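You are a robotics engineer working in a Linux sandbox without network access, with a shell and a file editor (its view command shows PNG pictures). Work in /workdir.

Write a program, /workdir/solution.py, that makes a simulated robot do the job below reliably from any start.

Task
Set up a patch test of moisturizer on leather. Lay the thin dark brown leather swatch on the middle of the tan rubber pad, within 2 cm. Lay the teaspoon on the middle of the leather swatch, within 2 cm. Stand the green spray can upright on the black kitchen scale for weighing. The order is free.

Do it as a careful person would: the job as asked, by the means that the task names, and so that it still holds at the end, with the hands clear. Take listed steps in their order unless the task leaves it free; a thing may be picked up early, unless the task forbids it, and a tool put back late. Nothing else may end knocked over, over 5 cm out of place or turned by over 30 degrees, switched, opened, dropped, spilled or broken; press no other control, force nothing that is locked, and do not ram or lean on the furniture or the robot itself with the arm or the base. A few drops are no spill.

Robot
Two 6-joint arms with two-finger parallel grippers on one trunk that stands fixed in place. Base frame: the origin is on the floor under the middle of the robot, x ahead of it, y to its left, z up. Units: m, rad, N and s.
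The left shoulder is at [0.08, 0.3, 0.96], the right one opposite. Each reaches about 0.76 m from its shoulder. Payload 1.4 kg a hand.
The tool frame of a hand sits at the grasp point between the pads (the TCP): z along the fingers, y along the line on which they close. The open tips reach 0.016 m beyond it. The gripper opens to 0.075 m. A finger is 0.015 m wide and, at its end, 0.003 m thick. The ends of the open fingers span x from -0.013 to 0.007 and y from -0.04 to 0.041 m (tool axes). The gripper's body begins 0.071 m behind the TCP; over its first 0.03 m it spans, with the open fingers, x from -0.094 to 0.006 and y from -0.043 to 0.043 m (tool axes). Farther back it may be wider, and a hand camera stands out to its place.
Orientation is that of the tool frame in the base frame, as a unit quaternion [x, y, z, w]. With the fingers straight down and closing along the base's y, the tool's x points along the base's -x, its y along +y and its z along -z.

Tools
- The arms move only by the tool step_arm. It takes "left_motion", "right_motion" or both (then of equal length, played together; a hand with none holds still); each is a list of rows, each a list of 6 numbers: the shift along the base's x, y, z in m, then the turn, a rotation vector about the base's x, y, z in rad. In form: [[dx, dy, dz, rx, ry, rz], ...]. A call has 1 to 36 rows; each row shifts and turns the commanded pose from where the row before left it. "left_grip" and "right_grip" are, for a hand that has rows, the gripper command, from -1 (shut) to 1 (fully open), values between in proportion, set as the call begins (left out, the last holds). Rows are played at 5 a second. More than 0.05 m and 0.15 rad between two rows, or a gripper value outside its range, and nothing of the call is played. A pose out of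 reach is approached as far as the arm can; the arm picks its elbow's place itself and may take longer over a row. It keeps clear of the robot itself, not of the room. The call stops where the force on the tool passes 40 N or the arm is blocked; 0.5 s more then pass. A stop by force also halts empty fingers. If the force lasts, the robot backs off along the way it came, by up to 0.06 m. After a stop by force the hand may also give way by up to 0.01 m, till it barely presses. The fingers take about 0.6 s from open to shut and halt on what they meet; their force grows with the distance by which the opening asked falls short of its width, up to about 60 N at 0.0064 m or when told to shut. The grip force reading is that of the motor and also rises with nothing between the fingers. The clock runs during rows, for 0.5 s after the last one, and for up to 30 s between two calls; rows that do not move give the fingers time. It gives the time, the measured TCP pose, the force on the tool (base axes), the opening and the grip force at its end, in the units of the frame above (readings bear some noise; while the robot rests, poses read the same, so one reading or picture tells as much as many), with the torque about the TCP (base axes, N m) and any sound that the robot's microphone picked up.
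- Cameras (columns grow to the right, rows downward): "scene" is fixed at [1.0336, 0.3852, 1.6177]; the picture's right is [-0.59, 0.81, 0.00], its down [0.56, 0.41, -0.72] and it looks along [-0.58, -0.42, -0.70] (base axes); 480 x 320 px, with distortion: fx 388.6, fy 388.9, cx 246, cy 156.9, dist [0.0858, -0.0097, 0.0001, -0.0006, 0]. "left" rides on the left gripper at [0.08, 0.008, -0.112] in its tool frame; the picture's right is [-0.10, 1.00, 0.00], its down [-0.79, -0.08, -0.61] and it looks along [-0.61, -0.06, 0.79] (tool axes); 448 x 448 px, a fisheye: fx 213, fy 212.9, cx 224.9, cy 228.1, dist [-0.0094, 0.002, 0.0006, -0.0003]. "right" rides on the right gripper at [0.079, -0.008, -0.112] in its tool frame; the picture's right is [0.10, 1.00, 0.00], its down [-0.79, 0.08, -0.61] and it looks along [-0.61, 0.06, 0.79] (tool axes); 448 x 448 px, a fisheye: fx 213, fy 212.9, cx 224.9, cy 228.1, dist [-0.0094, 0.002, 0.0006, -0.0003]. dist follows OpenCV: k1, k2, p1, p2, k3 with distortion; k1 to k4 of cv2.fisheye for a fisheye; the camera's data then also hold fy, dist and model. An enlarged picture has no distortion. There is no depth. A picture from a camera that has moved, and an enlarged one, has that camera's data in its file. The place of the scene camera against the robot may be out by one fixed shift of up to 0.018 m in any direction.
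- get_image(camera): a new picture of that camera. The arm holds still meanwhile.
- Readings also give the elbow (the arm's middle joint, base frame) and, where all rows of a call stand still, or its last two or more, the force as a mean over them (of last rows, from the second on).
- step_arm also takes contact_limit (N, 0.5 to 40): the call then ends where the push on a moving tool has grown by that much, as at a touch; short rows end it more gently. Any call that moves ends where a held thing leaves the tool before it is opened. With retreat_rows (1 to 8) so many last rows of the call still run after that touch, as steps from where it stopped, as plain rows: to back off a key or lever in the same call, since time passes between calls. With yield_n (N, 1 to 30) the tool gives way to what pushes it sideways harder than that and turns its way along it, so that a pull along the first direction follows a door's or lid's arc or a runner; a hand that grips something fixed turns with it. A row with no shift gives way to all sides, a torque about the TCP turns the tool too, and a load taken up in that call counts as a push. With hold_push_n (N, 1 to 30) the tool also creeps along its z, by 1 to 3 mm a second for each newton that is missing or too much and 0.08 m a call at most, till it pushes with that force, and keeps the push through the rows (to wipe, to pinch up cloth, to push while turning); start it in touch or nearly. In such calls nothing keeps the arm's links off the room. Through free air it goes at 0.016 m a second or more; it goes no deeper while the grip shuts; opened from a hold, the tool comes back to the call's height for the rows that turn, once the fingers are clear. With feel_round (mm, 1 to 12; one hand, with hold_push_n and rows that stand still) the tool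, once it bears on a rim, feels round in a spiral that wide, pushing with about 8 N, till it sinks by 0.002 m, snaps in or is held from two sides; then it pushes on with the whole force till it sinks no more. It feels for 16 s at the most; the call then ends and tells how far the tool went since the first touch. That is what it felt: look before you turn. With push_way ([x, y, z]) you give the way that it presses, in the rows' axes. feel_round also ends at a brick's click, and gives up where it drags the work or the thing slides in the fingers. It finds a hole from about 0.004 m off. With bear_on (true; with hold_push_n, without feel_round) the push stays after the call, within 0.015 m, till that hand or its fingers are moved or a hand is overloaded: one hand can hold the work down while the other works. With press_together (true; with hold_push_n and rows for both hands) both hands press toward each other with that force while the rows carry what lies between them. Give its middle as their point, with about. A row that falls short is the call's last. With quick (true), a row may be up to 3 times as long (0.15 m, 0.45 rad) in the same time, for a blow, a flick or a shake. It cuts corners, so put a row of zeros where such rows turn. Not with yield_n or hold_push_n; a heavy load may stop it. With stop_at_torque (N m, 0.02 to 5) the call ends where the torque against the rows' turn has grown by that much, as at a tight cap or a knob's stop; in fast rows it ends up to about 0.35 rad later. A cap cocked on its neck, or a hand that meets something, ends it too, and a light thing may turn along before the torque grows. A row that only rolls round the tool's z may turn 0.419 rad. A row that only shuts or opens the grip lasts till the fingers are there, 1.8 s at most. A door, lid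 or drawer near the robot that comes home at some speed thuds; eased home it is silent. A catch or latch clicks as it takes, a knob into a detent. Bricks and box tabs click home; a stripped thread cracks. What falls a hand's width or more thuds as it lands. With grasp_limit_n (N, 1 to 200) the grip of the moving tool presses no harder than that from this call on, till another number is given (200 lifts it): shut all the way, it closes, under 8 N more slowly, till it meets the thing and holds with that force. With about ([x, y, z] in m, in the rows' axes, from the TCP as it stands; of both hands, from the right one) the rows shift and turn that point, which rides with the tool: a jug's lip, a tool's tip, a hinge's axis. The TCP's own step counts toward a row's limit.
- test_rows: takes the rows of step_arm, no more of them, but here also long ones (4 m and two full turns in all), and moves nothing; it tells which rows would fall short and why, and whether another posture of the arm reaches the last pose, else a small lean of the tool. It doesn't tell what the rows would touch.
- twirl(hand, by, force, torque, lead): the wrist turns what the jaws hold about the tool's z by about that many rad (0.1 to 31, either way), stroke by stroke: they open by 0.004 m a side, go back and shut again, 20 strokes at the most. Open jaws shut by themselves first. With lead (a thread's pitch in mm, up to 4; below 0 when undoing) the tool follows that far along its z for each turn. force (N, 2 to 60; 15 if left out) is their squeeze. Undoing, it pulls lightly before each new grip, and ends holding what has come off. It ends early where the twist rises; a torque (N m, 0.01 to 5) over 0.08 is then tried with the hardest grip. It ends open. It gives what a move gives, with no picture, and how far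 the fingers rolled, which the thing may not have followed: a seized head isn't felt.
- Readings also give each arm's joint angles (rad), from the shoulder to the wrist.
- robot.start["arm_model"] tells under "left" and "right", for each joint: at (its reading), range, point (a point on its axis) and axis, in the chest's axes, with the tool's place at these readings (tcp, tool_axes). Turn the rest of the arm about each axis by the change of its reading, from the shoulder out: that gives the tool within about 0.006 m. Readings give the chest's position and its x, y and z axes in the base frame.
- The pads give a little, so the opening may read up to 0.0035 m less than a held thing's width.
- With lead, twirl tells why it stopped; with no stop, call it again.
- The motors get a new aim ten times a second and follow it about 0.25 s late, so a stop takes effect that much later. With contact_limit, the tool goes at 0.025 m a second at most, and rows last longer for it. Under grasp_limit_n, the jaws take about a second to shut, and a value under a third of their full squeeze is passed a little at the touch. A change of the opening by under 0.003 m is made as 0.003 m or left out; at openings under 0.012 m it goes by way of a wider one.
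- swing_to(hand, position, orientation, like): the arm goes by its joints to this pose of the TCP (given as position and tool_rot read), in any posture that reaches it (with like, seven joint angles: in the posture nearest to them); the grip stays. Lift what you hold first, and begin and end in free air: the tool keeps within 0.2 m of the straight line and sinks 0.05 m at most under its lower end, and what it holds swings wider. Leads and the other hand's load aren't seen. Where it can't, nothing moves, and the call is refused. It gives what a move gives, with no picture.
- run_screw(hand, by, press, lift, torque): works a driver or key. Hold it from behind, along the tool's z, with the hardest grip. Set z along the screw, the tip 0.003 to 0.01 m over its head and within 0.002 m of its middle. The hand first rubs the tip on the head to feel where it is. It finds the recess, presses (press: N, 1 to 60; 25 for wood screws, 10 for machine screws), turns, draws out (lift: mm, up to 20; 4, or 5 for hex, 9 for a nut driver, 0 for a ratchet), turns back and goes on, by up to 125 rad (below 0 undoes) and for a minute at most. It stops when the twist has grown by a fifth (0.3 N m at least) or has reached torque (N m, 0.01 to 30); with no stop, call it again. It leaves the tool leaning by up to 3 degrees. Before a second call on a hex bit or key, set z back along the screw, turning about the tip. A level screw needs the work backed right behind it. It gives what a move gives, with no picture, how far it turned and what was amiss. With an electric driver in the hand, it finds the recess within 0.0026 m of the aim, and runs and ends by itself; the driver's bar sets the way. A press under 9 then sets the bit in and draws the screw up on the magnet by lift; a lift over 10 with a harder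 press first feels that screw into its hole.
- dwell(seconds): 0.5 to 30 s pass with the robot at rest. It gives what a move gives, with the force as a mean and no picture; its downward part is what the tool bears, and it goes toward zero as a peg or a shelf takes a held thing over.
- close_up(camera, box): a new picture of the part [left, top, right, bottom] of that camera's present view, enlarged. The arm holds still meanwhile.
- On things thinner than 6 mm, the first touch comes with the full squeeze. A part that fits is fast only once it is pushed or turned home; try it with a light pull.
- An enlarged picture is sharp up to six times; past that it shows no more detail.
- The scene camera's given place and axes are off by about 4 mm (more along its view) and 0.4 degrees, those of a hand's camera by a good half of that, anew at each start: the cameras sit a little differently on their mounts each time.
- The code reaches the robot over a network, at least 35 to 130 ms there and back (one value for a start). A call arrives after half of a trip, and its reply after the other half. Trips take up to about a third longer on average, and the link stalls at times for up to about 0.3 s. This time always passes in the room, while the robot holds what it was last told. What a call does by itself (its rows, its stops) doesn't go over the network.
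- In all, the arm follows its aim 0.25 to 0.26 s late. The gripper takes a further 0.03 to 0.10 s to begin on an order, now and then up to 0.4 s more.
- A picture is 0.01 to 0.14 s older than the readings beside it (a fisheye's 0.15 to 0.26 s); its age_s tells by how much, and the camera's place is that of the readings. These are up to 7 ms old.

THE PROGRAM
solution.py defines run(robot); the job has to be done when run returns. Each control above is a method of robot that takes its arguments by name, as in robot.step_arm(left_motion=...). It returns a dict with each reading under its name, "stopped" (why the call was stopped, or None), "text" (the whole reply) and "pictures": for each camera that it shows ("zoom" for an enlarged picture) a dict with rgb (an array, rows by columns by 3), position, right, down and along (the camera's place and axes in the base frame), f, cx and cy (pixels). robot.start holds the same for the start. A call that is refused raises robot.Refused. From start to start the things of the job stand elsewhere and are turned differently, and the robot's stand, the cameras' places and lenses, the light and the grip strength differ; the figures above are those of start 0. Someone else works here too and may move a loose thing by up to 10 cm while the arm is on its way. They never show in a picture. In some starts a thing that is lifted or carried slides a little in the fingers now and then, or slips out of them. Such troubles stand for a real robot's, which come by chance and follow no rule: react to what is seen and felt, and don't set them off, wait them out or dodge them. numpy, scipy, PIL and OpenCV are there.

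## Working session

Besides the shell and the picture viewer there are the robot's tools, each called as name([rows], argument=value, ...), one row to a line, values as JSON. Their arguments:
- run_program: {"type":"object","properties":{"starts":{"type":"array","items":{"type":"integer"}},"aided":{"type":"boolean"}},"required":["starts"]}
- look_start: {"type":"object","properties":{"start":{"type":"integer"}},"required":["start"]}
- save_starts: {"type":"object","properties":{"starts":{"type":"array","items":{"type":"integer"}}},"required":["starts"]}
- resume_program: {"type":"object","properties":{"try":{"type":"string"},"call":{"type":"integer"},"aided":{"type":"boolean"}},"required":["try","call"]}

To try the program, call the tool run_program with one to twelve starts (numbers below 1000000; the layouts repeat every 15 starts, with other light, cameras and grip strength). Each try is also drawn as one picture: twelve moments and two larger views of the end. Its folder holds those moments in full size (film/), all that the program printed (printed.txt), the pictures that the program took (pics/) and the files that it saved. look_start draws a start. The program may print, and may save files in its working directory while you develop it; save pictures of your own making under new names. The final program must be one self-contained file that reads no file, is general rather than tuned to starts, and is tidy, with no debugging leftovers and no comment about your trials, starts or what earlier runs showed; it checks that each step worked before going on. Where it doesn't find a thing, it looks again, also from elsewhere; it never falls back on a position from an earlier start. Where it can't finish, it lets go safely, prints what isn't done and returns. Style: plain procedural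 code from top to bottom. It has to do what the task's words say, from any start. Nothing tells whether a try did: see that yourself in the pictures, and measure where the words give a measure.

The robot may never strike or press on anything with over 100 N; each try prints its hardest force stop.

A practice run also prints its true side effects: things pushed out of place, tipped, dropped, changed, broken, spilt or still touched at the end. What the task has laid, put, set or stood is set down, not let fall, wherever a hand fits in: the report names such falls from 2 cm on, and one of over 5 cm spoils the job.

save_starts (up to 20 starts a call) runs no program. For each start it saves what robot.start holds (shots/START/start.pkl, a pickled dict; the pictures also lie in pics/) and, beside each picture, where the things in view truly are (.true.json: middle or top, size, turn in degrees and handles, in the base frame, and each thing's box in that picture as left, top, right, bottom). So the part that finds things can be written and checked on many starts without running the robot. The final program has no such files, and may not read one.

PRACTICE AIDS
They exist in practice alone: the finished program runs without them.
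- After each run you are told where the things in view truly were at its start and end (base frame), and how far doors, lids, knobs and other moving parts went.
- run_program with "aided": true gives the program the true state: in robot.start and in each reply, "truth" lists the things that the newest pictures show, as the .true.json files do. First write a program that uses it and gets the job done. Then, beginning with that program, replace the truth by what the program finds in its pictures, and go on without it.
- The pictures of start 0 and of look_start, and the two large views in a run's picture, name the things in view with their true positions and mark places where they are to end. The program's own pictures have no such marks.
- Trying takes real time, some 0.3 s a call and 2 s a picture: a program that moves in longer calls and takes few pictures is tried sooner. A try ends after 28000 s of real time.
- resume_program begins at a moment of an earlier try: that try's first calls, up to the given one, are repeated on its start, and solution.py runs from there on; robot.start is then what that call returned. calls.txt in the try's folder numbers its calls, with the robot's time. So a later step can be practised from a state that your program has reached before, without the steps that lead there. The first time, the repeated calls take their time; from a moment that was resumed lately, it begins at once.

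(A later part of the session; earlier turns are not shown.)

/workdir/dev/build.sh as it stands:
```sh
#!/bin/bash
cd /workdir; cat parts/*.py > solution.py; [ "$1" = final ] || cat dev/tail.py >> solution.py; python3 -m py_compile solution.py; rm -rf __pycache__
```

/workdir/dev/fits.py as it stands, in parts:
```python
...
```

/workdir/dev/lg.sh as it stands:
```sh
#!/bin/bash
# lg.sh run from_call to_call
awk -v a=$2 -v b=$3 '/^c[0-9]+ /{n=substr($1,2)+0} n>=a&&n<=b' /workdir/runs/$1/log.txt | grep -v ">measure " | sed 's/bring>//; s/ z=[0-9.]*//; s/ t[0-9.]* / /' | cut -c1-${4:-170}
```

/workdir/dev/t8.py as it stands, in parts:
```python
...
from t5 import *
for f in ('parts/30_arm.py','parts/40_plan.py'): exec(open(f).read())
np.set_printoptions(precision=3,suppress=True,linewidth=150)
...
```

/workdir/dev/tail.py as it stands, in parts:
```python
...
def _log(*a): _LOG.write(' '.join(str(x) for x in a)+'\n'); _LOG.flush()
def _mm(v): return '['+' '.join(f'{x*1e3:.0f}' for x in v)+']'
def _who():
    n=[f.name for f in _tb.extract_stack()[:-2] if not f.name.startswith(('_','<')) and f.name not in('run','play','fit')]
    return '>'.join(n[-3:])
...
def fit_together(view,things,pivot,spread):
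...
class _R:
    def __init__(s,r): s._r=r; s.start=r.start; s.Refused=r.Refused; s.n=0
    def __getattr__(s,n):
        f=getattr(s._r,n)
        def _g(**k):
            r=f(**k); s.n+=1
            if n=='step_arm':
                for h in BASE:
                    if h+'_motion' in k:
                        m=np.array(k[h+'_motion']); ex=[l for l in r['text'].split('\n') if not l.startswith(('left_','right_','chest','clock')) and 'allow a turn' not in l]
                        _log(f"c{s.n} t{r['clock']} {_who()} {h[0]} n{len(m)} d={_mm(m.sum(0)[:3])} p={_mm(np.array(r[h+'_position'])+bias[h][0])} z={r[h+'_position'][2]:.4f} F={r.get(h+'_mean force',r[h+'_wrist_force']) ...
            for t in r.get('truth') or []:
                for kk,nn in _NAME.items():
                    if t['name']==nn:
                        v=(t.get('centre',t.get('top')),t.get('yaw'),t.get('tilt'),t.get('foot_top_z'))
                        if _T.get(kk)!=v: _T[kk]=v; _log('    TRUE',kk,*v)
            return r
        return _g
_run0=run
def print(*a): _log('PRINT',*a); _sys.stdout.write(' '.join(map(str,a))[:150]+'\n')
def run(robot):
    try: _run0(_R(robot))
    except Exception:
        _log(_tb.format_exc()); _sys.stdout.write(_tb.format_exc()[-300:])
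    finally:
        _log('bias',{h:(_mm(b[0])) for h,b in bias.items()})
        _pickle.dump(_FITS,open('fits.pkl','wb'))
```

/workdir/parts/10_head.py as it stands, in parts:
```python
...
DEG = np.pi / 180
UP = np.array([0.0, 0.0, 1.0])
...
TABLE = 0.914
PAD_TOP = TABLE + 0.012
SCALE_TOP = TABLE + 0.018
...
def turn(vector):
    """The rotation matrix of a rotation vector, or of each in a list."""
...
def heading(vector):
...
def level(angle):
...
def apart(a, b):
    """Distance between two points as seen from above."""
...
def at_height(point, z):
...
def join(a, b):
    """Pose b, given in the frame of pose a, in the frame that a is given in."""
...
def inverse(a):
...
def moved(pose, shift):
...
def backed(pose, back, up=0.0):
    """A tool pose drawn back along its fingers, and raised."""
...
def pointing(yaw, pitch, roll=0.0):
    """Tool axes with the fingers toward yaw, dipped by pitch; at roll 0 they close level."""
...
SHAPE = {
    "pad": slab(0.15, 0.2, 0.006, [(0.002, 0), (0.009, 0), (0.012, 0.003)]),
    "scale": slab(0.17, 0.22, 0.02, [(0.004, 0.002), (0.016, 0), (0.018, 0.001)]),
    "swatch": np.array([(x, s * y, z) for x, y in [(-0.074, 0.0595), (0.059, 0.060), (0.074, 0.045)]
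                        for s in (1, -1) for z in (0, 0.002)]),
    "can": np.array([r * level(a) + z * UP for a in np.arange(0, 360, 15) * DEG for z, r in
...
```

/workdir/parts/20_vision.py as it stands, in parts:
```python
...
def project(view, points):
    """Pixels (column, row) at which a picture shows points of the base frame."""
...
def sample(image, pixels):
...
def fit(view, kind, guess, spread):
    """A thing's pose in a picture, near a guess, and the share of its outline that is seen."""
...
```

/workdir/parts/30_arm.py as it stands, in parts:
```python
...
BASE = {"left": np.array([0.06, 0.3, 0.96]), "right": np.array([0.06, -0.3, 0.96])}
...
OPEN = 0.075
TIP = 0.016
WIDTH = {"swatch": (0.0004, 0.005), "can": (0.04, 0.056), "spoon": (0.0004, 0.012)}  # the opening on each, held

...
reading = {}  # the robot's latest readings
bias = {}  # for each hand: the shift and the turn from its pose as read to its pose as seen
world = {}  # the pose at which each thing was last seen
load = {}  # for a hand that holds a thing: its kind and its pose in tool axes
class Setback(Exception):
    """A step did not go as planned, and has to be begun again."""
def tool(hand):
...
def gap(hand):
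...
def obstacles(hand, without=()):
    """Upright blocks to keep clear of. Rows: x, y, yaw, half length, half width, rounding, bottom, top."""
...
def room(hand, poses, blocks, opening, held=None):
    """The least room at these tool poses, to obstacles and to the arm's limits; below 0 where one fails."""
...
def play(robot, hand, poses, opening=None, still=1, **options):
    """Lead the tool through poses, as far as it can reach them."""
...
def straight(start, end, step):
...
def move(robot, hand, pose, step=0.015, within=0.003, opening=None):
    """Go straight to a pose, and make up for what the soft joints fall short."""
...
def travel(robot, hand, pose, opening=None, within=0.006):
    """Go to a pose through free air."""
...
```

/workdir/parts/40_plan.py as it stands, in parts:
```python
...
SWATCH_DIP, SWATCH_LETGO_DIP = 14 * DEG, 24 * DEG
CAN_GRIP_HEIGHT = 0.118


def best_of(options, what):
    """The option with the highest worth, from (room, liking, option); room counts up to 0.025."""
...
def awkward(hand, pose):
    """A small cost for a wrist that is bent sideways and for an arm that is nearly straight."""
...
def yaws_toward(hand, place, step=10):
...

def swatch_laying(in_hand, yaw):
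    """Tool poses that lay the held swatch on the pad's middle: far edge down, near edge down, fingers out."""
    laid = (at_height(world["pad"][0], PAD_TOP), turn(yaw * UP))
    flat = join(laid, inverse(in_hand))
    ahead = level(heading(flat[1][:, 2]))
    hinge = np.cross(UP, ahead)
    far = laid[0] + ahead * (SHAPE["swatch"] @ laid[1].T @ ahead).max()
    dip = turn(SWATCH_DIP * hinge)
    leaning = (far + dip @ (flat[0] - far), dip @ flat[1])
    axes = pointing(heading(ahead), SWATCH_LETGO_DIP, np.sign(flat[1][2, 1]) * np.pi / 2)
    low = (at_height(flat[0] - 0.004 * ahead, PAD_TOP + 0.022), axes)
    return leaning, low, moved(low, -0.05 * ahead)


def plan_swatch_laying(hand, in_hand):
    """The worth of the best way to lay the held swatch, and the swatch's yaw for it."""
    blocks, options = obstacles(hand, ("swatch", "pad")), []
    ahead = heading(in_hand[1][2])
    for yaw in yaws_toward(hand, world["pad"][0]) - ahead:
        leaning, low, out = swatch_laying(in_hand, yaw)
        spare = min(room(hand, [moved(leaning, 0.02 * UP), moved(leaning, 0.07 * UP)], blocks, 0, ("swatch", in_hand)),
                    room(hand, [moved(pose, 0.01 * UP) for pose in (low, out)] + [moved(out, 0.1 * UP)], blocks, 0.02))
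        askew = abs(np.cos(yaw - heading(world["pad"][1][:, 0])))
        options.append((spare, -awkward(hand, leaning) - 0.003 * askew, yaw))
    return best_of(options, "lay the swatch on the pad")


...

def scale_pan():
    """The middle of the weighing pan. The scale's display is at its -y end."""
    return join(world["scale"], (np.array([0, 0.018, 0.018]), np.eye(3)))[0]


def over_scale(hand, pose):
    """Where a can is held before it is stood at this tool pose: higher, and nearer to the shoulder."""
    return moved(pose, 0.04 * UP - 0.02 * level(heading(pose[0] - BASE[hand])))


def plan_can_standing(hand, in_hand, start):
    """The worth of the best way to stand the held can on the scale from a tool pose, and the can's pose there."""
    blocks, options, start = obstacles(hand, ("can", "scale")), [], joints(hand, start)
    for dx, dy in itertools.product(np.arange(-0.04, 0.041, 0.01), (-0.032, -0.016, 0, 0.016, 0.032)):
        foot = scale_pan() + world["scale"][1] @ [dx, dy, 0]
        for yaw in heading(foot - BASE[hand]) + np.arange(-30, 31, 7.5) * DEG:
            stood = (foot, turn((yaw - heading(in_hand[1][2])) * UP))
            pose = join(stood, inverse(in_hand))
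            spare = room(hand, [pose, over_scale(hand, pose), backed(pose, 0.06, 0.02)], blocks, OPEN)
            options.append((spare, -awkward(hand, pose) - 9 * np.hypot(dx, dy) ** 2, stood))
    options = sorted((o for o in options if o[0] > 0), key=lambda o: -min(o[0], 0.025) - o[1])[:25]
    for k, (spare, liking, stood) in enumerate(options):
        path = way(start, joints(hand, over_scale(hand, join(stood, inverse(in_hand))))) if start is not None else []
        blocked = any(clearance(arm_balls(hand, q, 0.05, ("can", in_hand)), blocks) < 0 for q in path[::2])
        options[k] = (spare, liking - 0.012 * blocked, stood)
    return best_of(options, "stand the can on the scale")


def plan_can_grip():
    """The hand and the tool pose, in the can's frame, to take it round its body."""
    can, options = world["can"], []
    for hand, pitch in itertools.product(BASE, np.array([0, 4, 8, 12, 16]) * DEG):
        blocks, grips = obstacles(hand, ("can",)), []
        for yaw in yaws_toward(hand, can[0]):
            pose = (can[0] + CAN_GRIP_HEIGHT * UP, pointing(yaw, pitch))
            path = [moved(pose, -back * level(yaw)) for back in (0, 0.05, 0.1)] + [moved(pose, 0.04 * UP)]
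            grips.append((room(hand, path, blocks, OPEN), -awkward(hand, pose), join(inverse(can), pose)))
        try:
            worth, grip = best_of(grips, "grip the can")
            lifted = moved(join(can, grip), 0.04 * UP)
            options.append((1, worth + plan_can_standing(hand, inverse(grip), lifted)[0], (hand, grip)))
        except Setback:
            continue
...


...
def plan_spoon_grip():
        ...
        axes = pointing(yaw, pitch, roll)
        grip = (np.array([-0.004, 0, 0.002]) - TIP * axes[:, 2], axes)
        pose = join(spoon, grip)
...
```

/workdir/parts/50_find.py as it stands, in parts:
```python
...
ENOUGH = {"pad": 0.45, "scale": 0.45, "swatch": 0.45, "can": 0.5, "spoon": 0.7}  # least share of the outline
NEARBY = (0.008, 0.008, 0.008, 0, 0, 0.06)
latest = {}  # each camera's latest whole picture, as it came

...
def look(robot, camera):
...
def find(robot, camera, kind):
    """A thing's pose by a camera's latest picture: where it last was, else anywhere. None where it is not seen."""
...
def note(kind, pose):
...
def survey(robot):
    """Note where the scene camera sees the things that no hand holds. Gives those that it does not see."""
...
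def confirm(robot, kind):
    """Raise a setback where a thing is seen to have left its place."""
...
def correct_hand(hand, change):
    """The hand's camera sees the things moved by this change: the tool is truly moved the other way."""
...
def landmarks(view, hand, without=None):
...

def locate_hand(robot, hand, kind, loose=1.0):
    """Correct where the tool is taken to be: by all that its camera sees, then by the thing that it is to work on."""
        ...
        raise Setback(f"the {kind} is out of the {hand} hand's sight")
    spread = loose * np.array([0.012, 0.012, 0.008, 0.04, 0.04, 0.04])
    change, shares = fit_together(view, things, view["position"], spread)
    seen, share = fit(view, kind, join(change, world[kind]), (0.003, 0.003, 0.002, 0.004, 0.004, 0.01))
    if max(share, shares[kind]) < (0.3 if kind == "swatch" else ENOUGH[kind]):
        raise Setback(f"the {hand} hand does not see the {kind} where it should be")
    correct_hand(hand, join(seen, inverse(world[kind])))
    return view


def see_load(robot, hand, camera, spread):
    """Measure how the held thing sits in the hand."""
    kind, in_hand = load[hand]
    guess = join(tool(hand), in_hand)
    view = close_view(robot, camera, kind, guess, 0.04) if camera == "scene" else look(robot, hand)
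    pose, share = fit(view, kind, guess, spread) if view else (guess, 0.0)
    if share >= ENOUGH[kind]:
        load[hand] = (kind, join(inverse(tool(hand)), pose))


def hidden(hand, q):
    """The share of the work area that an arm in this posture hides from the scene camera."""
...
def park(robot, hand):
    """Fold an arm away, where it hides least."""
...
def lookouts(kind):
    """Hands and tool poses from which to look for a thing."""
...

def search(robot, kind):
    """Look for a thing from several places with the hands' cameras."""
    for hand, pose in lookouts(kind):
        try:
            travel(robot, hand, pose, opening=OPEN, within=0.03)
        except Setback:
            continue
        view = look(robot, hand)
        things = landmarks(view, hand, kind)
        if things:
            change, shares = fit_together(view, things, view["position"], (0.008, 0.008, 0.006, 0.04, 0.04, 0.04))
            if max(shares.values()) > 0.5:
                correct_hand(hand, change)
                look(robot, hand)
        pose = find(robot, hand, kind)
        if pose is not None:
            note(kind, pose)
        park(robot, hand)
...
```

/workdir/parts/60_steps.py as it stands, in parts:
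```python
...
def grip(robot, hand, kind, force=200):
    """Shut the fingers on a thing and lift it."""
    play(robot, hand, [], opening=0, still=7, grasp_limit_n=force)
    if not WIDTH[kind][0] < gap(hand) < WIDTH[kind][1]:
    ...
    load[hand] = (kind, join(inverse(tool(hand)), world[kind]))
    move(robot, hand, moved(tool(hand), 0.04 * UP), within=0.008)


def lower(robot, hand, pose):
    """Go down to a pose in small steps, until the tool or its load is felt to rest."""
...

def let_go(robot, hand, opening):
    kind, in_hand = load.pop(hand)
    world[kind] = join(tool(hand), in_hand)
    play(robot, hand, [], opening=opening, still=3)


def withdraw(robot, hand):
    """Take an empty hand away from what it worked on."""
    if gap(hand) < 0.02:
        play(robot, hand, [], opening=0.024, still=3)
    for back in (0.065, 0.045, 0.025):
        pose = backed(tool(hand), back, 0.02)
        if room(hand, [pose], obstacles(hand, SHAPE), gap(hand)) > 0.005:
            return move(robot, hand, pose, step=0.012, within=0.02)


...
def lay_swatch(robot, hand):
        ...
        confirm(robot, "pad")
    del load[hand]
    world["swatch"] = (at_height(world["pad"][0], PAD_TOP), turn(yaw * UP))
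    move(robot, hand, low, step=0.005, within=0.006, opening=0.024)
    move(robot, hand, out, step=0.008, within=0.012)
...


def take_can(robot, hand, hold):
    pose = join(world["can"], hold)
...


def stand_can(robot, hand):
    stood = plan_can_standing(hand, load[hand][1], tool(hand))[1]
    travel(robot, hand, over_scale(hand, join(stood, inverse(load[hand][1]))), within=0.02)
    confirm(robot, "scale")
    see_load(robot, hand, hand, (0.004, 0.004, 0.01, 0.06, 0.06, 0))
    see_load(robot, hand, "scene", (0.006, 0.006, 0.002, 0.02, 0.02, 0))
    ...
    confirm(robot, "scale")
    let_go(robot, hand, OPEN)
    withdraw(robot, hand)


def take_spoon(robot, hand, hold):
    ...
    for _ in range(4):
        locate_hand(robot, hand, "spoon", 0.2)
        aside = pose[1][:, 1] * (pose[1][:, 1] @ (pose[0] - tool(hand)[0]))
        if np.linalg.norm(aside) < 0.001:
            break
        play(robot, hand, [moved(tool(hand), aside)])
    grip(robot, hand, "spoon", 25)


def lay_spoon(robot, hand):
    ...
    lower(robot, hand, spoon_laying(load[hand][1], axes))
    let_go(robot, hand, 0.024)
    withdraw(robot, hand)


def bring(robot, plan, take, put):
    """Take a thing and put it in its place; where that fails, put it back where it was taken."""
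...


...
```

```bash
cd /workdir && cp -r parts /tmp/parts_010 && python3 - <<'E'
import re
def sub(f,a,b,n=1):
    s=open(f).read(); assert s.count(a)>=1,(f,a); open(f,'w').write(s.replace(a,b) if n==0 else s.replace(a,b,n))
A,P,F,S='parts/30_arm.py','parts/40_plan.py','parts/50_find.py','parts/60_steps.py'
sub(A,'"can": (0.04, 0.056)','"can": (0.02, 0.056)')
# swatch laying by the tool's yaw
sub(P,'''def swatch_laying(in_hand, yaw):
    """Tool poses that lay the held swatch on the pad's middle: far edge down, near edge down, fingers out."""
    laid = (at_height(world["pad"][0], PAD_TOP), turn(yaw * UP))
    flat = join(laid, inverse(in_hand))
    ahead = level(heading(flat[1][:, 2]))
''','''def swatch_laid(in_hand, yaw):
    """The held swatch's pose on the pad's middle, with the fingers toward yaw."""
    return at_height(world["pad"][0], PAD_TOP), turn((yaw - heading(in_hand[1][2])) * UP)


def swatch_laying(in_hand, yaw):
    """Tool poses that lay the held swatch on the pad's middle: far edge down, near edge down, fingers out."""
    laid, ahead = swatch_laid(in_hand, yaw), level(yaw)
    flat = join(laid, inverse(in_hand))
''')
sub(P,'pointing(heading(ahead), SWATCH_LETGO_DIP','pointing(yaw, SWATCH_LETGO_DIP')
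sub(P,"and the swatch's yaw for it.","and the fingers' yaw for it.")
sub(P,'''    ahead = heading(in_hand[1][2])
    for yaw in yaws_toward(hand, world["pad"][0]) - ahead:''','''    for yaw in yaws_toward(hand, world["pad"][0]):''')
sub(P,'''abs(np.cos(yaw - heading(world["pad"][1][:, 0])))''','''abs(swatch_laid(in_hand, yaw)[1][:, 0] @ world["pad"][1][:, 0])''')
sub(P,'np.arange(-0.04, 0.041, 0.01), (-0.032','np.arange(-0.048, 0.041, 0.008), (-0.032')
sub(P,'''def scale_pan():''','''def plan_swatch_drag(goal):
    """The hand, and the tool pose at which shut fingertips press on the lying swatch to drag its middle to a goal."""
    swatch, options = world["swatch"], []
    shift = at_height(goal - swatch[0], 0)
    for hand, pitch in itertools.product(BASE, np.arange(50, 91, 10) * DEG):
        blocks = obstacles(hand, ("swatch", "pad", "table"))
        for yaw in yaws_toward(hand, swatch[0], 20):
            axes = pointing(yaw, pitch)
            pose = (swatch[0] + 0.002 * UP - TIP * axes[:, 2], axes)
            path = [backed(pose, 0.03, 0.03)] + [moved(pose, t * shift) for t in (0, 0.33, 0.67, 1)]
            spare = room(hand, path + [backed(path[-1], 0.03, 0.03)], blocks, 0)
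            options.append((spare, -awkward(hand, pose) - 0.01 * abs(pitch - 80 * DEG), (hand, pose)))
    return best_of(options, "drag the swatch")[1]


def scale_pan():''')
sub(P,'''def over_scale(hand, pose):''','''def on_pan(place, within):
    return np.abs((place - scale_pan()) @ world["scale"][1])[:2].max() < within


def over_scale(hand, pose):''')
sub(P,'''def plan_can_grip():''','''def plan_can_rest(hand, in_hand):
    """The held can's pose on the nearest clear place, on the table or on the scale."""
    can, options = join(tool(hand), in_hand), []
    blocks = {TABLE: obstacles(hand, ("can", "table")), SCALE_TOP: obstacles(hand, ("can", "table", "scale"))}
    for dx, dy in itertools.product(np.arange(-0.09, 0.091, 0.01), repeat=2):
        foot = can[0] + [dx, dy, 0]
        z = SCALE_TOP if on_pan(foot, 0.04) else TABLE
        stood = (at_height(foot, z), turn(np.cross(can[1][:, 2], UP)) @ can[1])
        pose = join(stood, inverse(in_hand))
        if foot[0] > min(world["can"][0][0], world["pad"][0][0]) - 0.03:
            spare = room(hand, [pose, moved(pose, 0.03 * UP)], blocks[z], OPEN, ("can", in_hand))
            options.append((spare - 0.006, -np.hypot(dx, dy), stood))
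    return best_of(options, "put the can down")[1]


def plan_can_grip():''')
# finding
sub(F,'''def locate_hand(robot, hand, kind, loose=1.0):''','''def orient_hand(robot, hand, without=None):
    """Correct where the tool is taken to be, by whatever known things its camera sees."""
    view = look(robot, hand)
    things = landmarks(view, hand, without)
    if things:
        change, shares = fit_together(view, things, view["position"], HAND_ERROR)
        if max(shares.values()) > 0.5:
            correct_hand(hand, change)


def locate_hand(robot, hand, kind, loose=1.0):''')
sub(F,'''    spread = loose * np.array([0.012, 0.012, 0.008, 0.04, 0.04, 0.04])
    change, shares = fit_together(view, things, view["position"], spread)
''','''    change, shares = fit_together(view, things, view["position"], loose * HAND_ERROR)
''')
sub(F,'''latest = {}''','''HAND_ERROR = np.array([0.012, 0.012, 0.008, 0.04, 0.04, 0.04])
latest = {}''')
sub(F,'''    correct_hand(hand, join(seen, inverse(world[kind])))
    return view
''','''    correct_hand(hand, join(seen, inverse(world[kind])))


def between_fingers(hand, seen_from):
    """How far along the tool's y the latest picture, taken at that tool pose, shows the middle between the fingers."""
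    view, shifts = latest[hand], np.linspace(-0.005, 0.005, 41)

    def brightness(y):
        points = np.array([[(-0.005, y + shift, z) for z in np.linspace(-0.008, 0.012, 12)] for shift in shifts])
        return sample(view["tone"], project(view, points @ seen_from[1].T + seen_from[0]))[..., 0].mean(1)

    steps = [brightness(side * (gap(hand) / 2 - 0.001)) - brightness(side * (gap(hand) / 2 + 0.001)) for side in (1, -1)]
    edges = [shifts[step.argmax()] for step in steps if step.max() > 0.2]
    return np.mean(edges) if len(edges) == 2 and np.ptp(edges) < 0.003 else 0.0
''')
sub(F,'''    pose, share = fit(view, kind, guess, spread) if view else (guess, 0.0)
    if share >= ENOUGH[kind]:
        load[hand] = (kind, join(inverse(tool(hand)), pose))
''','''    if view is not None:
        change, shares = fit_together(view, {kind: guess}, tool(hand)[0], spread)
        if shares[kind] >= ENOUGH[kind]:
            load[hand] = (kind, join(inverse(tool(hand)), join(change, guess)))
''')
s=open(F).read(); i=s.index('def search(')
open(F,'w').write(s[:i]+'''def search(robot, kind):
    """Look for a thing from several places with the hands' cameras. Tells whether it was found."""
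    for hand, lookout in lookouts(kind):
        try:
            travel(robot, hand, lookout, opening=OPEN, within=0.03)
        except Setback:
            continue
        orient_hand(robot, hand, kind)
        look(robot, hand)
        pose = find(robot, hand, kind)
        if pose is not None:
            note(kind, pose)
        park(robot, hand)
        if pose is not None:
            return True
    return False
''')
# steps
sub(S,'''    """Shut the fingers on a thing and lift it."""
''','')
sub(S,'''    move(robot, hand, moved(tool(hand), 0.04 * UP), within=0.008)
''','')
sub(S,'''    del load[hand]
    world["swatch"] = (at_height(world["pad"][0], PAD_TOP), turn(yaw * UP))
''','''    world["swatch"] = swatch_laid(load.pop(hand)[1], yaw)
''')
sub(S,'''def take_can(robot''','''def drag_swatch(robot, goal):
    """Press the fingertips on the lying swatch and slide it until its middle is over a goal."""
    hand, pose = plan_swatch_drag(goal)
    travel(robot, hand, backed(pose, 0.03, 0.03), opening=0)
    locate_hand(robot, hand, "swatch")
    move(robot, hand, moved(pose, 0.015 * UP), step=0.008, within=0.005)
    lower(robot, hand, pose)
    end = moved(tool(hand), at_height(goal - world["swatch"][0], 0))
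    for _ in range(5):
        play(robot, hand, straight(tool(hand), (at_height(end[0], tool(hand)[0][2]), tool(hand)[1]), 0.005))
        if apart(tool(hand)[0], end[0]) < 0.003:
            break
    world["swatch"] = (at_height(goal, world["swatch"][0][2]), world["swatch"][1])
    move(robot, hand, moved(tool(hand), 0.03 * UP), step=0.008, within=0.015)


def take_can(robot''')
sub(S,'''def stand_can(robot, hand):
    stood''','''def hangs_by_neck(hand):
    return hand in load and load[hand][0] == "can" and gap(hand) < 0.047


def rest_can(robot, hand):
    """Stand a can that has slid down in the fingers on the nearest clear place."""
    axes = load[hand][1][1]
    load[hand] = ("can", (-np.interp(gap(hand), (0.03, 0.04, 0.051), (0.21, 0.177, 0.125)) * axes[:, 2], axes))
    see_load(robot, hand, hand, (0.008, 0.008, 0.012, 0.15, 0.15, 0))
    see_load(robot, hand, "scene", (0.006, 0.006, 0.003, 0.06, 0.06, 0))
    pose = join(plan_can_rest(hand, load[hand][1]), inverse(load[hand][1]))
    if apart(pose[0], tool(hand)[0]) > 0.02:
        move(robot, hand, moved(tool(hand), 0.025 * UP), step=0.008, within=0.01)
        move(robot, hand, (at_height(pose[0], max(pose[0][2] + 0.02, tool(hand)[0][2])), pose[1]), step=0.008, within=0.01)
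    play(robot, hand, straight(tool(hand), (at_height(pose[0], tool(hand)[0][2]), pose[1]), 0.008))
    lower(robot, hand, pose)
    let_go(robot, hand, OPEN)


def stand_can(robot, hand):
    stood''')
sub(S,'''    confirm(robot, "scale")
    see_load(robot, hand, hand,''','''    if hangs_by_neck(hand):
        raise Setback("the can has slid down in the fingers")
    confirm(robot, "scale")
    see_load(robot, hand, hand,''')
sub(S,'''    let_go(robot, hand, OPEN)
    withdraw(robot, hand)
''','''    let_go(robot, hand, OPEN)
''')
sub(S,'''    let_go(robot, hand, 0.024)
    withdraw(robot, hand)
''','''    let_go(robot, hand, 0.024)
''')
sub(S,'''    play(robot, hand, [], opening=opening, still=3)


def withdraw(robot, hand):
    """Take an empty hand away from what it worked on."""
    if gap(hand) < 0.02:
        play(robot, hand, [], opening=0.024, still=3)
    for back in (0.065, 0.045, 0.025):
        pose = backed(tool(hand), back, 0.02)
        if room(hand, [pose], obstacles(hand, SHAPE), gap(hand)) > 0.005:
            return move(robot, hand, pose, step=0.012, within=0.02)
''','''    play(robot, hand, [], opening=opening, still=3)
    withdraw(robot, hand)
''')
sub(S,'''def let_go(''','''def withdraw(robot, hand):
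    """Take an empty hand away from what it worked on."""
    for back in (0.065, 0.045, 0.025):
        pose = backed(tool(hand), back, 0.02)
        if room(hand, [pose], obstacles(hand, SHAPE), gap(hand)) > 0.005:
            return move(robot, hand, pose, step=0.012, within=0.02)


def let_go(''')
sub(S,'''        locate_hand(robot, hand, "spoon", 0.2)
        aside = pose[1][:, 1] * (pose[1][:, 1] @ (pose[0] - tool(hand)[0]))
        if np.linalg.norm(aside) < 0.001:
            break
        play(robot, hand, [moved(tool(hand), aside)])
''','''        seen_from = tool(hand)
        locate_hand(robot, hand, "spoon", 0.2)
        aside = join(inverse(tool(hand)), join(world["spoon"], (ARCH, np.eye(3))))[0][1] - between_fingers(hand, seen_from)
        if abs(aside) < 0.001:
            break
        play(robot, hand, [moved(tool(hand), aside * pose[1][:, 1])])
''')
sub(P,'''CAN_GRIP_HEIGHT = 0.118
''','''CAN_GRIP_HEIGHT = 0.118
ARCH = np.array([-0.004, 0, 0.009])  # where the spoon's handle is pinched
''')
sub(P,'(np.array([-0.004, 0, 0.002]) - TIP','(at_height(ARCH, 0.002) - TIP')
s=open(S).read(); i=s.index('def bring(')
open(S,'w').write(s[:i]+'''def carry(robot, hand, put):
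    """Lift the held thing and put it in its place. Where that fails again and again, put it back."""
    taken = tool(hand)
    for attempt in range(7):
        try:
            if hangs_by_neck(hand):
                return rest_can(robot, hand)
            move(robot, hand, moved(tool(hand), (0.02 if attempt else 0.04) * UP), within=0.03 if attempt else 0.008)
            if attempt > 1:
                travel(robot, hand, moved(taken, 0.04 * UP), within=0.02)
            if attempt > 4:
                lower(robot, hand, taken)
                return let_go(robot, hand, min(gap(hand) + 0.04, OPEN))
            if attempt:
                survey(robot)
            return put(robot, hand)
        except (Setback, robot.Refused) as trouble:
            if hand not in load:
                raise
            print(trouble)


def bring(robot, plan, take, put):
    """Take a thing and put it in its place. The hand ends empty, whatever happens."""
    hand, hold = plan()
    try:
        take(robot, hand, hold)
        carry(robot, hand, put)
    except (Setback, robot.Refused) as trouble:
        print(trouble)
        play(robot, hand, [], opening=max(gap(hand), 0.024), still=3)
        withdraw(robot, hand)
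    if hand in load:
        try:
            lower(robot, hand, moved(tool(hand), (TABLE - join(tool(hand), load[hand][1])[0][2]) * UP))
        finally:
            let_go(robot, hand, min(gap(hand) + 0.04, OPEN))


def do_job(robot, kind):
    if kind == "spoon":
        bring(robot, plan_spoon_grip, take_spoon, lay_spoon)
    elif kind == "can":
        bring(robot, plan_can_grip, take_can, stand_can)
    elif world["swatch"][0][2] > TABLE + 0.055:
        bring(robot, plan_swatch_grip, take_swatch, lay_swatch)
    else:
        drag_swatch(robot, world["pad"][0])


PLACE = {"swatch": "pad", "can": "scale", "spoon": "swatch"}


def in_place(kind):
    if kind == "can":
        return world["can"][1][2, 2] > 0.95 and on_pan(world["can"][0], 0.058)
    return apart(world[kind][0], world[PLACE[kind]][0]) < 0.014 and world[kind][0][2] < TABLE + 0.03


def run(robot):
    reading.update(robot.start)
    latest["scene"] = robot.start["pictures"]["scene"]
    bias.update({hand: (np.zeros(3), np.eye(3)) for hand in BASE})
    left, tries, misses = list(PLACE), dict.fromkeys(PLACE, 0), dict.fromkeys(SHAPE, 0)
    for _ in range(20):
        try:
            for hand in BASE:
                if tool(hand)[0][2] < 0.97:
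                    move(robot, hand, (at_height(tool(hand)[0], 1.0), tool(hand)[1]), step=0.03, within=0.02)
                park(robot, hand)
            unseen = [kind for kind in survey(robot) if misses[kind] > 1 or not search(robot, kind)]
            for kind in unseen:
                misses[kind] += 1
            seen = [kind for kind in PLACE if kind not in unseen and PLACE[kind] not in unseen]
            left = [kind for kind in PLACE if kind not in seen or not in_place(kind)]
            ready = [kind for kind in left if kind in seen and tries[kind] < 7 and PLACE[kind] not in left]
            if not ready and all(misses[kind] > 1 for kind in unseen):
                break
            if ready:
                if not any(tries.values()):
                    for hand in BASE:
                        orient_hand(robot, hand)
                tries[ready[0]] += 1
                do_job(robot, ready[0])
        except (Setback, robot.Refused) as trouble:
            print(trouble)
    if left:
        print("Not done:", ", ".join(f"the {kind} on the {PLACE[kind]}" for kind in left))
''')
E
dev/build.sh; cat runs/010_start9/calls.txt | sed -n 20,30p | cut -c1-150
```

```text
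20 28.6 s step_arm
21 29.6 s step_arm
22 34.8 s step_arm
23 36.2 s step_arm
24 38.1 s step_arm
25 42.9 s step_arm
26 43.0 s get_image
27 43.1 s close_up
28 43.2 s close_up
29 43.4 s close_up
30 44.3 s close_up
```

resume_program(try="010_start9", call=25, aided=true)

```text
start 9: the program ran to its end; ended at 43 s after 0 calls; force stops 0; side effects: none; picture: runs/011_start9/film.png
truly, at the start (base frame, m): dry leather swatch middle [0.51, -0.07, 1.01], turned -90.0 degrees; silicone swatch pad middle [0.512, 0.235, 0.92], turned -67.0 degrees; teaspoon middle [0.44, 0.449, 0.921], turned 0.0 degrees; aloe moisturizer spray middle [0.569, -0.302, 1.009], turned -76.0 degrees; kitchen scale pan top [0.73, 0.011, 0.932], turned 0.0 degrees; aloe spray collar middle [0.569, -0.302, 1.111], turned to 0.0 degrees (shut 0.0, open 35.0); aloe spray button middle [0.569, -0.302, 1.126], slid to -0.0 (shut 0.0, open 0.004); cotton bud pot middle [0.51, -0.07, 0.961], turned -90.0 degrees
truly, at the end (base frame, m): dry leather swatch middle [0.532, 0.223, 0.927], turned -68.0 degrees; silicone swatch pad middle [0.512, 0.235, 0.92], turned -67.0 degrees; teaspoon middle [0.44, 0.449, 0.921], turned 0.0 degrees; aloe moisturizer spray middle [0.569, -0.302, 1.009], turned -76.0 degrees; kitchen scale pan top [0.73, 0.011, 0.932], turned 0.0 degrees; aloe spray collar middle [0.569, -0.302, 1.111], turned to 0.0 degrees (shut 0.0, open 35.0); aloe spray button middle [0.569, -0.302, 1.126], slid to -0.0 (shut 0.0, open 0.004); cotton bud pot middle [0.51, -0.07, 0.962], turned -90.0 degrees
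truly, parts that move: aloe spray collar turns from 0 (shut) to 35 (open) degrees: 0 at the start, 0 to 0 on the way, 0 at the end; aloe spray button slides from 0 (shut) to 4 (open) mm: -0 at the start, -0 to -0 on the way, -0 at the end; kitchen scale tare button slides from 0 (shut) to 2 (open) mm: -0 at the start, -0 to -0 on the way, -0 at the end
Traceback (most recent call last):
  File "solution.py", line 1278, in run
    try: _run0(_R(robot))
         ~~~~~^^^^^^^^^^^
  File "solution.py", line 1212, in run
    latest["scene"] = robot.start["pictures"]["scene"]
                      ~~~~~~~~~~~~~~~~~~~~~~~^^^^^^^^^
KeyError: 'scene'
```

```bash
cd /workdir && python3 - <<'E'
s=open('dev/tail.py').read()
s=s.replace('''    def __init__(s,r): s._r=r; s.start=r.start; s.Refused=r.Refused; s.n=0
''','''    def __init__(s,r):
        s._r=r; s.start=dict(r.start); s.Refused=r.Refused; s.n=0
        if 'scene' not in s.start.get('pictures',{}): s.start['pictures']=r.get_image(camera='scene')['pictures']
        s.rng=np.random.default_rng(int(s.start['pictures']['scene']['rgb'].sum())+_CFG.get('seed',0)); s.drop=list(_CFG.get('drop',()))
    def dropping(s,f,k):
        h=[h for h in BASE if h+'_motion' in k][0]
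        if h in load and load[h][0] in s.drop and _who().endswith('travel') and len(k[h+'_motion'])>6:
            kind=load[h][0]; s.drop.remove(kind); rows=k[h+'_motion']; n=1+int(s.rng.uniform(*_CFG.get('when',(0,1)))*(len(rows)-4))
            f(**{h+'_motion':rows[:n]}); _log('DROP',kind,n,len(rows))
            f(**{h+'_motion':rows[n:n+2],h+'_grip':2*(gap(h)+{'can':0.004,'swatch':0.012,'spoon':0.008}[kind])/OPEN-1})
            if kind=='swatch': f(**{h+'_motion':[[*(-0.012*tool(h)[1][:,2]),0,0,0]]*3})
            r=f(**{h+'_motion':[[0]*6]*4,h+'_grip':-1}); r['stopped']='test drop'; return r
        return f(**k)
''')
s=s.replace('r=f(**k); s.n+=1',"r=s.dropping(f,k) if n=='step_arm' else f(**k); s.n+=1")
s=s.replace("not in('run','play','fit')","not in('run','play','fit','dropping','do_job','bring','carry')")
s=s.replace("_run0=run\n","""_run0=run
_job0=do_job
class _End(BaseException): pass
def do_job(robot,kind):
    _log('JOB',kind,{k:_mm(v[0]) for k,v in world.items()})
    if kind in _CFG.get('stop',()): raise _End()
    _job0(robot,kind)
""")
s=s.replace("    except Exception:\n","    except _End: pass\n    except Exception:\n")
open('dev/tail.py','w').write(s)
open('dev/build.sh','w').write('''#!/bin/bash
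# build.sh [final | 'dict(...)']
cd /workdir; cat parts/*.py > solution.py
if [ "$1" != final ]; then echo "_CFG=${1:-dict()}" >> solution.py; cat dev/tail.py >> solution.py; fi
python3 -m py_compile solution.py; rm -rf __pycache__
''')
E
dev/build.sh "dict(stop=['can'])"
```

```text
(no output)
```

resume_program(try="010_start9", call=25, aided=true)

```text
start 9: the program ran to its end; ended at 69 s after 28 calls; force stops 0; side effects: none; picture: runs/012_start9/film.png
truly, at the start (base frame, m): dry leather swatch middle [0.51, -0.07, 1.01], turned -90.0 degrees; silicone swatch pad middle [0.512, 0.235, 0.92], turned -67.0 degrees; teaspoon middle [0.44, 0.449, 0.921], turned 0.0 degrees; aloe moisturizer spray middle [0.569, -0.302, 1.009], turned -76.0 degrees; kitchen scale pan top [0.73, 0.011, 0.932], turned 0.0 degrees; aloe spray collar middle [0.569, -0.302, 1.111], turned to 0.0 degrees (shut 0.0, open 35.0); aloe spray button middle [0.569, -0.302, 1.126], slid to -0.0 (shut 0.0, open 0.004); cotton bud pot middle [0.51, -0.07, 0.961], turned -90.0 degrees
truly, at the end (base frame, m): dry leather swatch middle [0.514, 0.231, 0.927], turned -63.0 degrees; silicone swatch pad middle [0.512, 0.235, 0.92], turned -67.0 degrees; teaspoon middle [0.44, 0.449, 0.921], turned 0.0 degrees; aloe moisturizer spray middle [0.569, -0.302, 1.009], turned -76.0 degrees; kitchen scale pan top [0.73, 0.011, 0.932], turned 0.0 degrees; aloe spray collar middle [0.569, -0.302, 1.111], turned to 0.0 degrees (shut 0.0, open 35.0); aloe spray button middle [0.569, -0.302, 1.126], slid to -0.0 (shut 0.0, open 0.004); cotton bud pot middle [0.51, -0.07, 0.962], turned -90.0 degrees
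truly, parts that move: aloe spray collar turns from 0 (shut) to 35 (open) degrees: 0 at the start, 0 to 0 on the way, 0 at the end; aloe spray button slides from 0 (shut) to 4 (open) mm: -0 at the start, -0 to -0 on the way, -0 at the end; kitchen scale tare button slides from 0 (shut) to 2 (open) mm: -0 at the start, -0 to -0 on the way, -0 at the end
```

```bash
cd /workdir && dev/lg.sh 012_start9 0 40 200 | cut -c1-190
```

```text
    TRUE swatch [0.532, 0.223, 0.927] -68.0 0 [0.926, 0.928]
    TRUE pad [0.512, 0.235, 0.92] -67.0 0 [0.914, 0.926]
    TRUE spoon [0.44, 0.449, 0.921] 0.0 0 [0.914, 0.928]
    TRUE can [0.569, -0.302, 1.009] -76.0 0 [0.914, 1.105]
    TRUE scale [0.73, 0.011, 0.932] 0.0 None None
    TRUE pot [0.51, -0.07, 0.962] -90.0 0 [0.914, 1.009]
  fit#6 hand orient_hand pad=0.79 scale=0.31 swatch=0.76 spoon=0.77 at [178 338 1127] d=[5 2 4] rot=[-0.7  1.8  3.6]
  fit#7 hand orient_hand scale=0.54 swatch=0.36 can=0.55 at [208 -345 1137] d=[30 -13 0] rot=[-1.2  2.8  3.8]
JOB swatch {'pad': '[517 227 914]', 'scale': '[731 -19 914]', 'swatch': '[537 215 926]', 'can': '[575 -308 914]', 'spoon': '[446 441 914]'}
c9 drag_swatch>travel l n9 d=[216 -120 -78] p=[509 221 999] F=[-5.6, 2.0, -2.6] gap=0.0/43.5 
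  fit#8 hand drag_swatch>locate_hand pad=0.91 scale=0.45 swatch=0.99 can=0.23 at [384 245 1051] d=[-4 -2 -6] rot=[ 0.3 -1.3 -0.3]
  fit#9 hand drag_swatch>locate_hand swatch=0.79 at [536 212 922] d=[1 -1 -1] rot=[0.1 0.  0.1]
c11 drag_swatch>move l n8 d=[17 -8 -47] p=[534 219 963] F=[-0.5, 0.3, 1.7] gap=0.0/44.4 
c12 drag_swatch>move l n2 d=[-4 -3 -6] p=[530 216 955] F=[0.4, 1.3, -0.3] gap=0.0/43.8 
c13 drag_swatch>lower l n2 d=[-0 0 -4] p=[529 216 949] F=[-1.8, 0.7, 1.1] gap=0.0/44.4 
c14 drag_swatch>lower l n2 d=[0 0 -4] p=[529 216 949] F=[1.4, 0.7, 3.2] gap=0.0/43.6 
c15 drag_swatch>lower l n2 d=[0 0 -4] p=[530 216 949] F=[4.3, 0.1, 5.2] gap=0.0/44.0 
c16 drag_swatch>lower l n2 d=[-0 0 -4] p=[530 216 948] F=[4.3, -0.2, 6.6] gap=0.0/43.7 
c17 drag_swatch l n6 d=[-21 11 0] p=[528 219 948] F=[5.4, -2.2, 3.3] gap=0.0/44.4 
c18 drag_swatch l n5 d=[-18 8 0] p=[509 228 948] F=[5.0, -1.7, 2.7] gap=0.0/43.8 
    TRUE swatch [0.524, 0.227, 0.927] -68.0 0 [0.926, 0.928]
c19 drag_swatch>move l n5 d=[0 0 30] p=[489 232 957] F=[-0.4, -1.3, -2.5] gap=0.0/43.6 
    TRUE swatch [0.514, 0.231, 0.927] -63.0 0 [0.926, 0.928]
c20 drag_swatch>move l n5 d=[20 -4 21] p=[508 229 978] F=[-1.6, -1.0, -2.0] gap=0.0/44.2 
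c21 park>travel l n10 d=[-205 114 106] p=[310 345 1094] F=[2.2, -0.6, 2.3] gap=0.0/43.6 
JOB can {'pad': '[517 226 914]', 'scale': '[731 -19 914]', 'swatch': '[520 223 926]', 'can': '[575 -308 914]', 'spoon': '[445 441 914]'}
bias {'left': '[0 -6 5]', 'right': '[-28 8 4]'}
```

```bash
cd /workdir && python3 dev/fits.py 012_start9:6,7,8
```

```text
(no output)
```

View /workdir/dev/m.png

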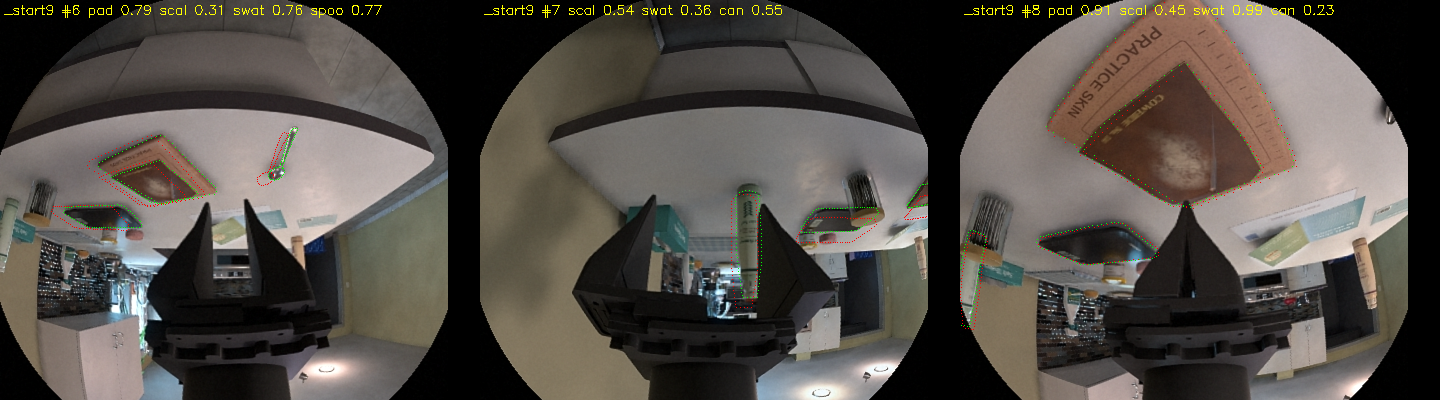

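```bash
cd /workdir && python3 - <<'E'
def sub(f,a,b,n=1):
    s=open(f).read(); assert s.count(a)>=1,(f,a); open(f,'w').write(s.replace(a,b) if n==0 else s.replace(a,b,n))
A,P,F,S='parts/30_arm.py','parts/40_plan.py','parts/50_find.py','parts/60_steps.py'
sub(S,'''                if not any(tries.values()):
                    for hand in BASE:
                        orient_hand(robot, hand)
''','')
sub(P,'def plan_can_standing(hand, in_hand, start):','def plan_can_standing(hand, in_hand, start, doubt=0.0):')
sub(P,'''and the can's pose there."""
    blocks, options, start''','''and the can's pose there.

    The scale may be nearer than it seems by doubt.
    """
    blocks, options, start''')
sub(P,'np.arange(-0.048, 0.041, 0.008)','np.arange(-0.048 - doubt, 0.041, 0.008)')
sub(P,'inverse(grip), lifted)[0]','inverse(grip), lifted, 0.024)[0]')
E
cat > dev/exp_drag.py <<'E'

def do_job(robot,kind):
    hand='left'
    for pitch,press,d,roll in [(85,0,(-1,0),0),(85,0.03,(1,0),0),(60,0,(-1,0),0),(60,0.03,(1,0),0),(85,0,(0,1),0),(85,0.03,(0,-1),0),(60,0.03,(0,1),0),(60,0,(0,-1),0)]:
        axes=pointing(heading(world['swatch'][0]-BASE[hand]),pitch*DEG); pose=(world['swatch'][0]+0.002*UP-TIP*axes[:,2],axes)
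        travel(robot,hand,moved(pose,0.02*UP),opening=0); lower(robot,hand,pose)
        if press: play(robot,hand,straight(tool(hand),moved(tool(hand),-press*UP),0.01))
        a=tool(hand)[0]; t0=np.array(_T['swatch'][0]); n=0
        while apart(tool(hand)[0],a)<0.02 and n<10:
            play(robot,hand,straight(tool(hand),moved(tool(hand),0.012*np.array([*d,0])),0.005)); n+=1
        _log('EXP',pitch,press,d,'finger',_mm(tool(hand)[0]-a),'swatch',_mm(np.array(_T['swatch'][0])-t0),'cmd',n*12,reading[hand+'_wrist_force'])
        b=tool(hand)[0]
        play(robot,hand,[moved(tool(hand),-(n*0.012-apart(a,b))*0.6*np.array([*d,0]))])
        move(robot,hand,moved(tool(hand),0.03*UP),within=0.01)
        world['swatch']=moved(world['swatch'],at_height(np.array(_T['swatch'][0])-t0,0))
        _log('EXP    after lift',_mm(np.array(_T['swatch'][0])-t0),'pad',_T['pad'])
    raise _End()
E
dev/build.sh; cat dev/exp_drag.py >> solution.py
```

```text
(no output)
```

resume_program(try="010_start9", call=25, aided=true)

```text
start 9: the program ran to its end; ended at 63 s after 91 calls; force stops 0; side effects: none; picture: runs/013_start9/film.png
truly, at the start (base frame, m): dry leather swatch middle [0.51, -0.07, 1.01], turned -90.0 degrees; silicone swatch pad middle [0.512, 0.235, 0.92], turned -67.0 degrees; teaspoon middle [0.44, 0.449, 0.921], turned 0.0 degrees; aloe moisturizer spray middle [0.569, -0.302, 1.009], turned -76.0 degrees; kitchen scale pan top [0.73, 0.011, 0.932], turned 0.0 degrees; aloe spray collar middle [0.569, -0.302, 1.111], turned to 0.0 degrees (shut 0.0, open 35.0); aloe spray button middle [0.569, -0.302, 1.126], slid to -0.0 (shut 0.0, open 0.004); cotton bud pot middle [0.51, -0.07, 0.961], turned -90.0 degrees
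truly, at the end (base frame, m): dry leather swatch middle [0.532, 0.223, 0.927], turned -68.0 degrees; silicone swatch pad middle [0.512, 0.235, 0.92], turned -67.0 degrees; teaspoon middle [0.44, 0.449, 0.921], turned 0.0 degrees; aloe moisturizer spray middle [0.569, -0.302, 1.009], turned -76.0 degrees; kitchen scale pan top [0.73, 0.011, 0.932], turned 0.0 degrees; aloe spray collar middle [0.569, -0.302, 1.111], turned to 0.0 degrees (shut 0.0, open 35.0); aloe spray button middle [0.569, -0.302, 1.126], slid to -0.0 (shut 0.0, open 0.004); cotton bud pot middle [0.51, -0.07, 0.962], turned -90.0 degrees
truly, parts that move: aloe spray collar turns from 0 (shut) to 35 (open) degrees: 0 at the start, 0 to 0 on the way, 0 at the end; aloe spray button slides from 0 (shut) to 4 (open) mm: -0 at the start, -0 to -0 on the way, -0 at the end
out of the left arm's reach
out of the left arm's reach
out of the left arm's reach
out of the left arm's reach
out of the left arm's reach
out of the left arm's reach
out of the left arm's reach
out of the left arm's reach
out of the left arm's reach
out of the left arm's reach
out of the left arm's reach
out of the left arm's reach
out of the left arm's reach
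out of the left arm's reach
Not done: the swatch on the pad, the can on the scale, the spoon on the swatch
```

```bash
cd /workdir && grep "EXP\|PRINT" runs/013_start9/log.txt | cut -c1-150
```

```text
PRINT out of the left arm's reach
PRINT out of the left arm's reach
PRINT out of the left arm's reach
PRINT out of the left arm's reach
PRINT out of the left arm's reach
PRINT out of the left arm's reach
PRINT out of the left arm's reach
PRINT out of the left arm's reach
PRINT out of the left arm's reach
PRINT out of the left arm's reach
PRINT out of the left arm's reach
PRINT out of the left arm's reach
PRINT out of the left arm's reach
PRINT out of the left arm's reach
PRINT Not done: the swatch on the pad, the can on the scale, the spoon on the swatch
```

```bash
cd /workdir && sed -i 's/(85,/(72,/g; s/(60,/(50,/g' dev/exp_drag.py && dev/build.sh; cat dev/exp_drag.py >> solution.py
```

```text
(no output)
```

resume_program(try="010_start9", call=25, aided=true)

```text
start 9: the program ran to its end; ended at 203 s after 142 calls; force stops 0; side effects: none; picture: runs/014_start9/film.png
truly, at the start (base frame, m): dry leather swatch middle [0.51, -0.07, 1.01], turned -90.0 degrees; silicone swatch pad middle [0.512, 0.235, 0.92], turned -67.0 degrees; teaspoon middle [0.44, 0.449, 0.921], turned 0.0 degrees; aloe moisturizer spray middle [0.569, -0.302, 1.009], turned -76.0 degrees; kitchen scale pan top [0.73, 0.011, 0.932], turned 0.0 degrees; aloe spray collar middle [0.569, -0.302, 1.111], turned to 0.0 degrees (shut 0.0, open 35.0); aloe spray button middle [0.569, -0.302, 1.126], slid to -0.0 (shut 0.0, open 0.004); cotton bud pot middle [0.51, -0.07, 0.961], turned -90.0 degrees
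truly, at the end (base frame, m): dry leather swatch middle [0.563, 0.204, 0.927], turned -66.0 degrees; silicone swatch pad middle [0.513, 0.235, 0.92], turned -67.0 degrees; teaspoon middle [0.44, 0.449, 0.921], turned 0.0 degrees; aloe moisturizer spray middle [0.569, -0.302, 1.009], turned -76.0 degrees; kitchen scale pan top [0.73, 0.011, 0.932], turned 0.0 degrees; cotton bud pot middle [0.51, -0.07, 0.962], turned -90.0 degrees; kitchen scale middle [0.73, -0.007, 0.923], turned 0.0 degrees; aloe spray collar middle [0.569, -0.302, 1.111], turned to 0.0 degrees (shut 0.0, open 35.0); aloe spray button middle [0.569, -0.302, 1.126], slid to -0.0 (shut 0.0, open 0.004); envelope middle [0.745, 0.385, 0.914], its own corners [[0.655, 0.48, 0.914], [0.737, 0.254, 0.917], [0.835, 0.29, 0.917], [0.753, 0.516, 0.914]], 100% lying open; kitchen scale tare button middle [0.785, -0.093, 0.933], slid to -0.0 (shut 0.0, open 0.002); brochure middle [0.827, 0.439, 0.924], its own corners [[0.689, 0.517, 0.915], [0.794, 0.286, 0.954], [0.964, 0.364, 0.953], [0.859, 0.594, 0.914]], 100% lying open; applicator sponge middle [0.915, 0.03, 0.928]; lid middle [0.89, -0.067, 0.962], turned -90.0 degrees; body butter jar middle [0.89, -0.067, 0.939], turned -90.0 degrees
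truly, parts that move: aloe spray collar turns from 0 (shut) to 35 (open) degrees: 0 at the start, 0 to 0 on the way, 0 at the end; aloe spray button slides from 0 (shut) to 4 (open) mm: -0 at the start, -0 to -0 on the way, -0 at the end; kitchen scale tare button slides from 0 (shut) to 2 (open) mm: -0 at the start, -0 to -0 on the way, -0 at the end
```

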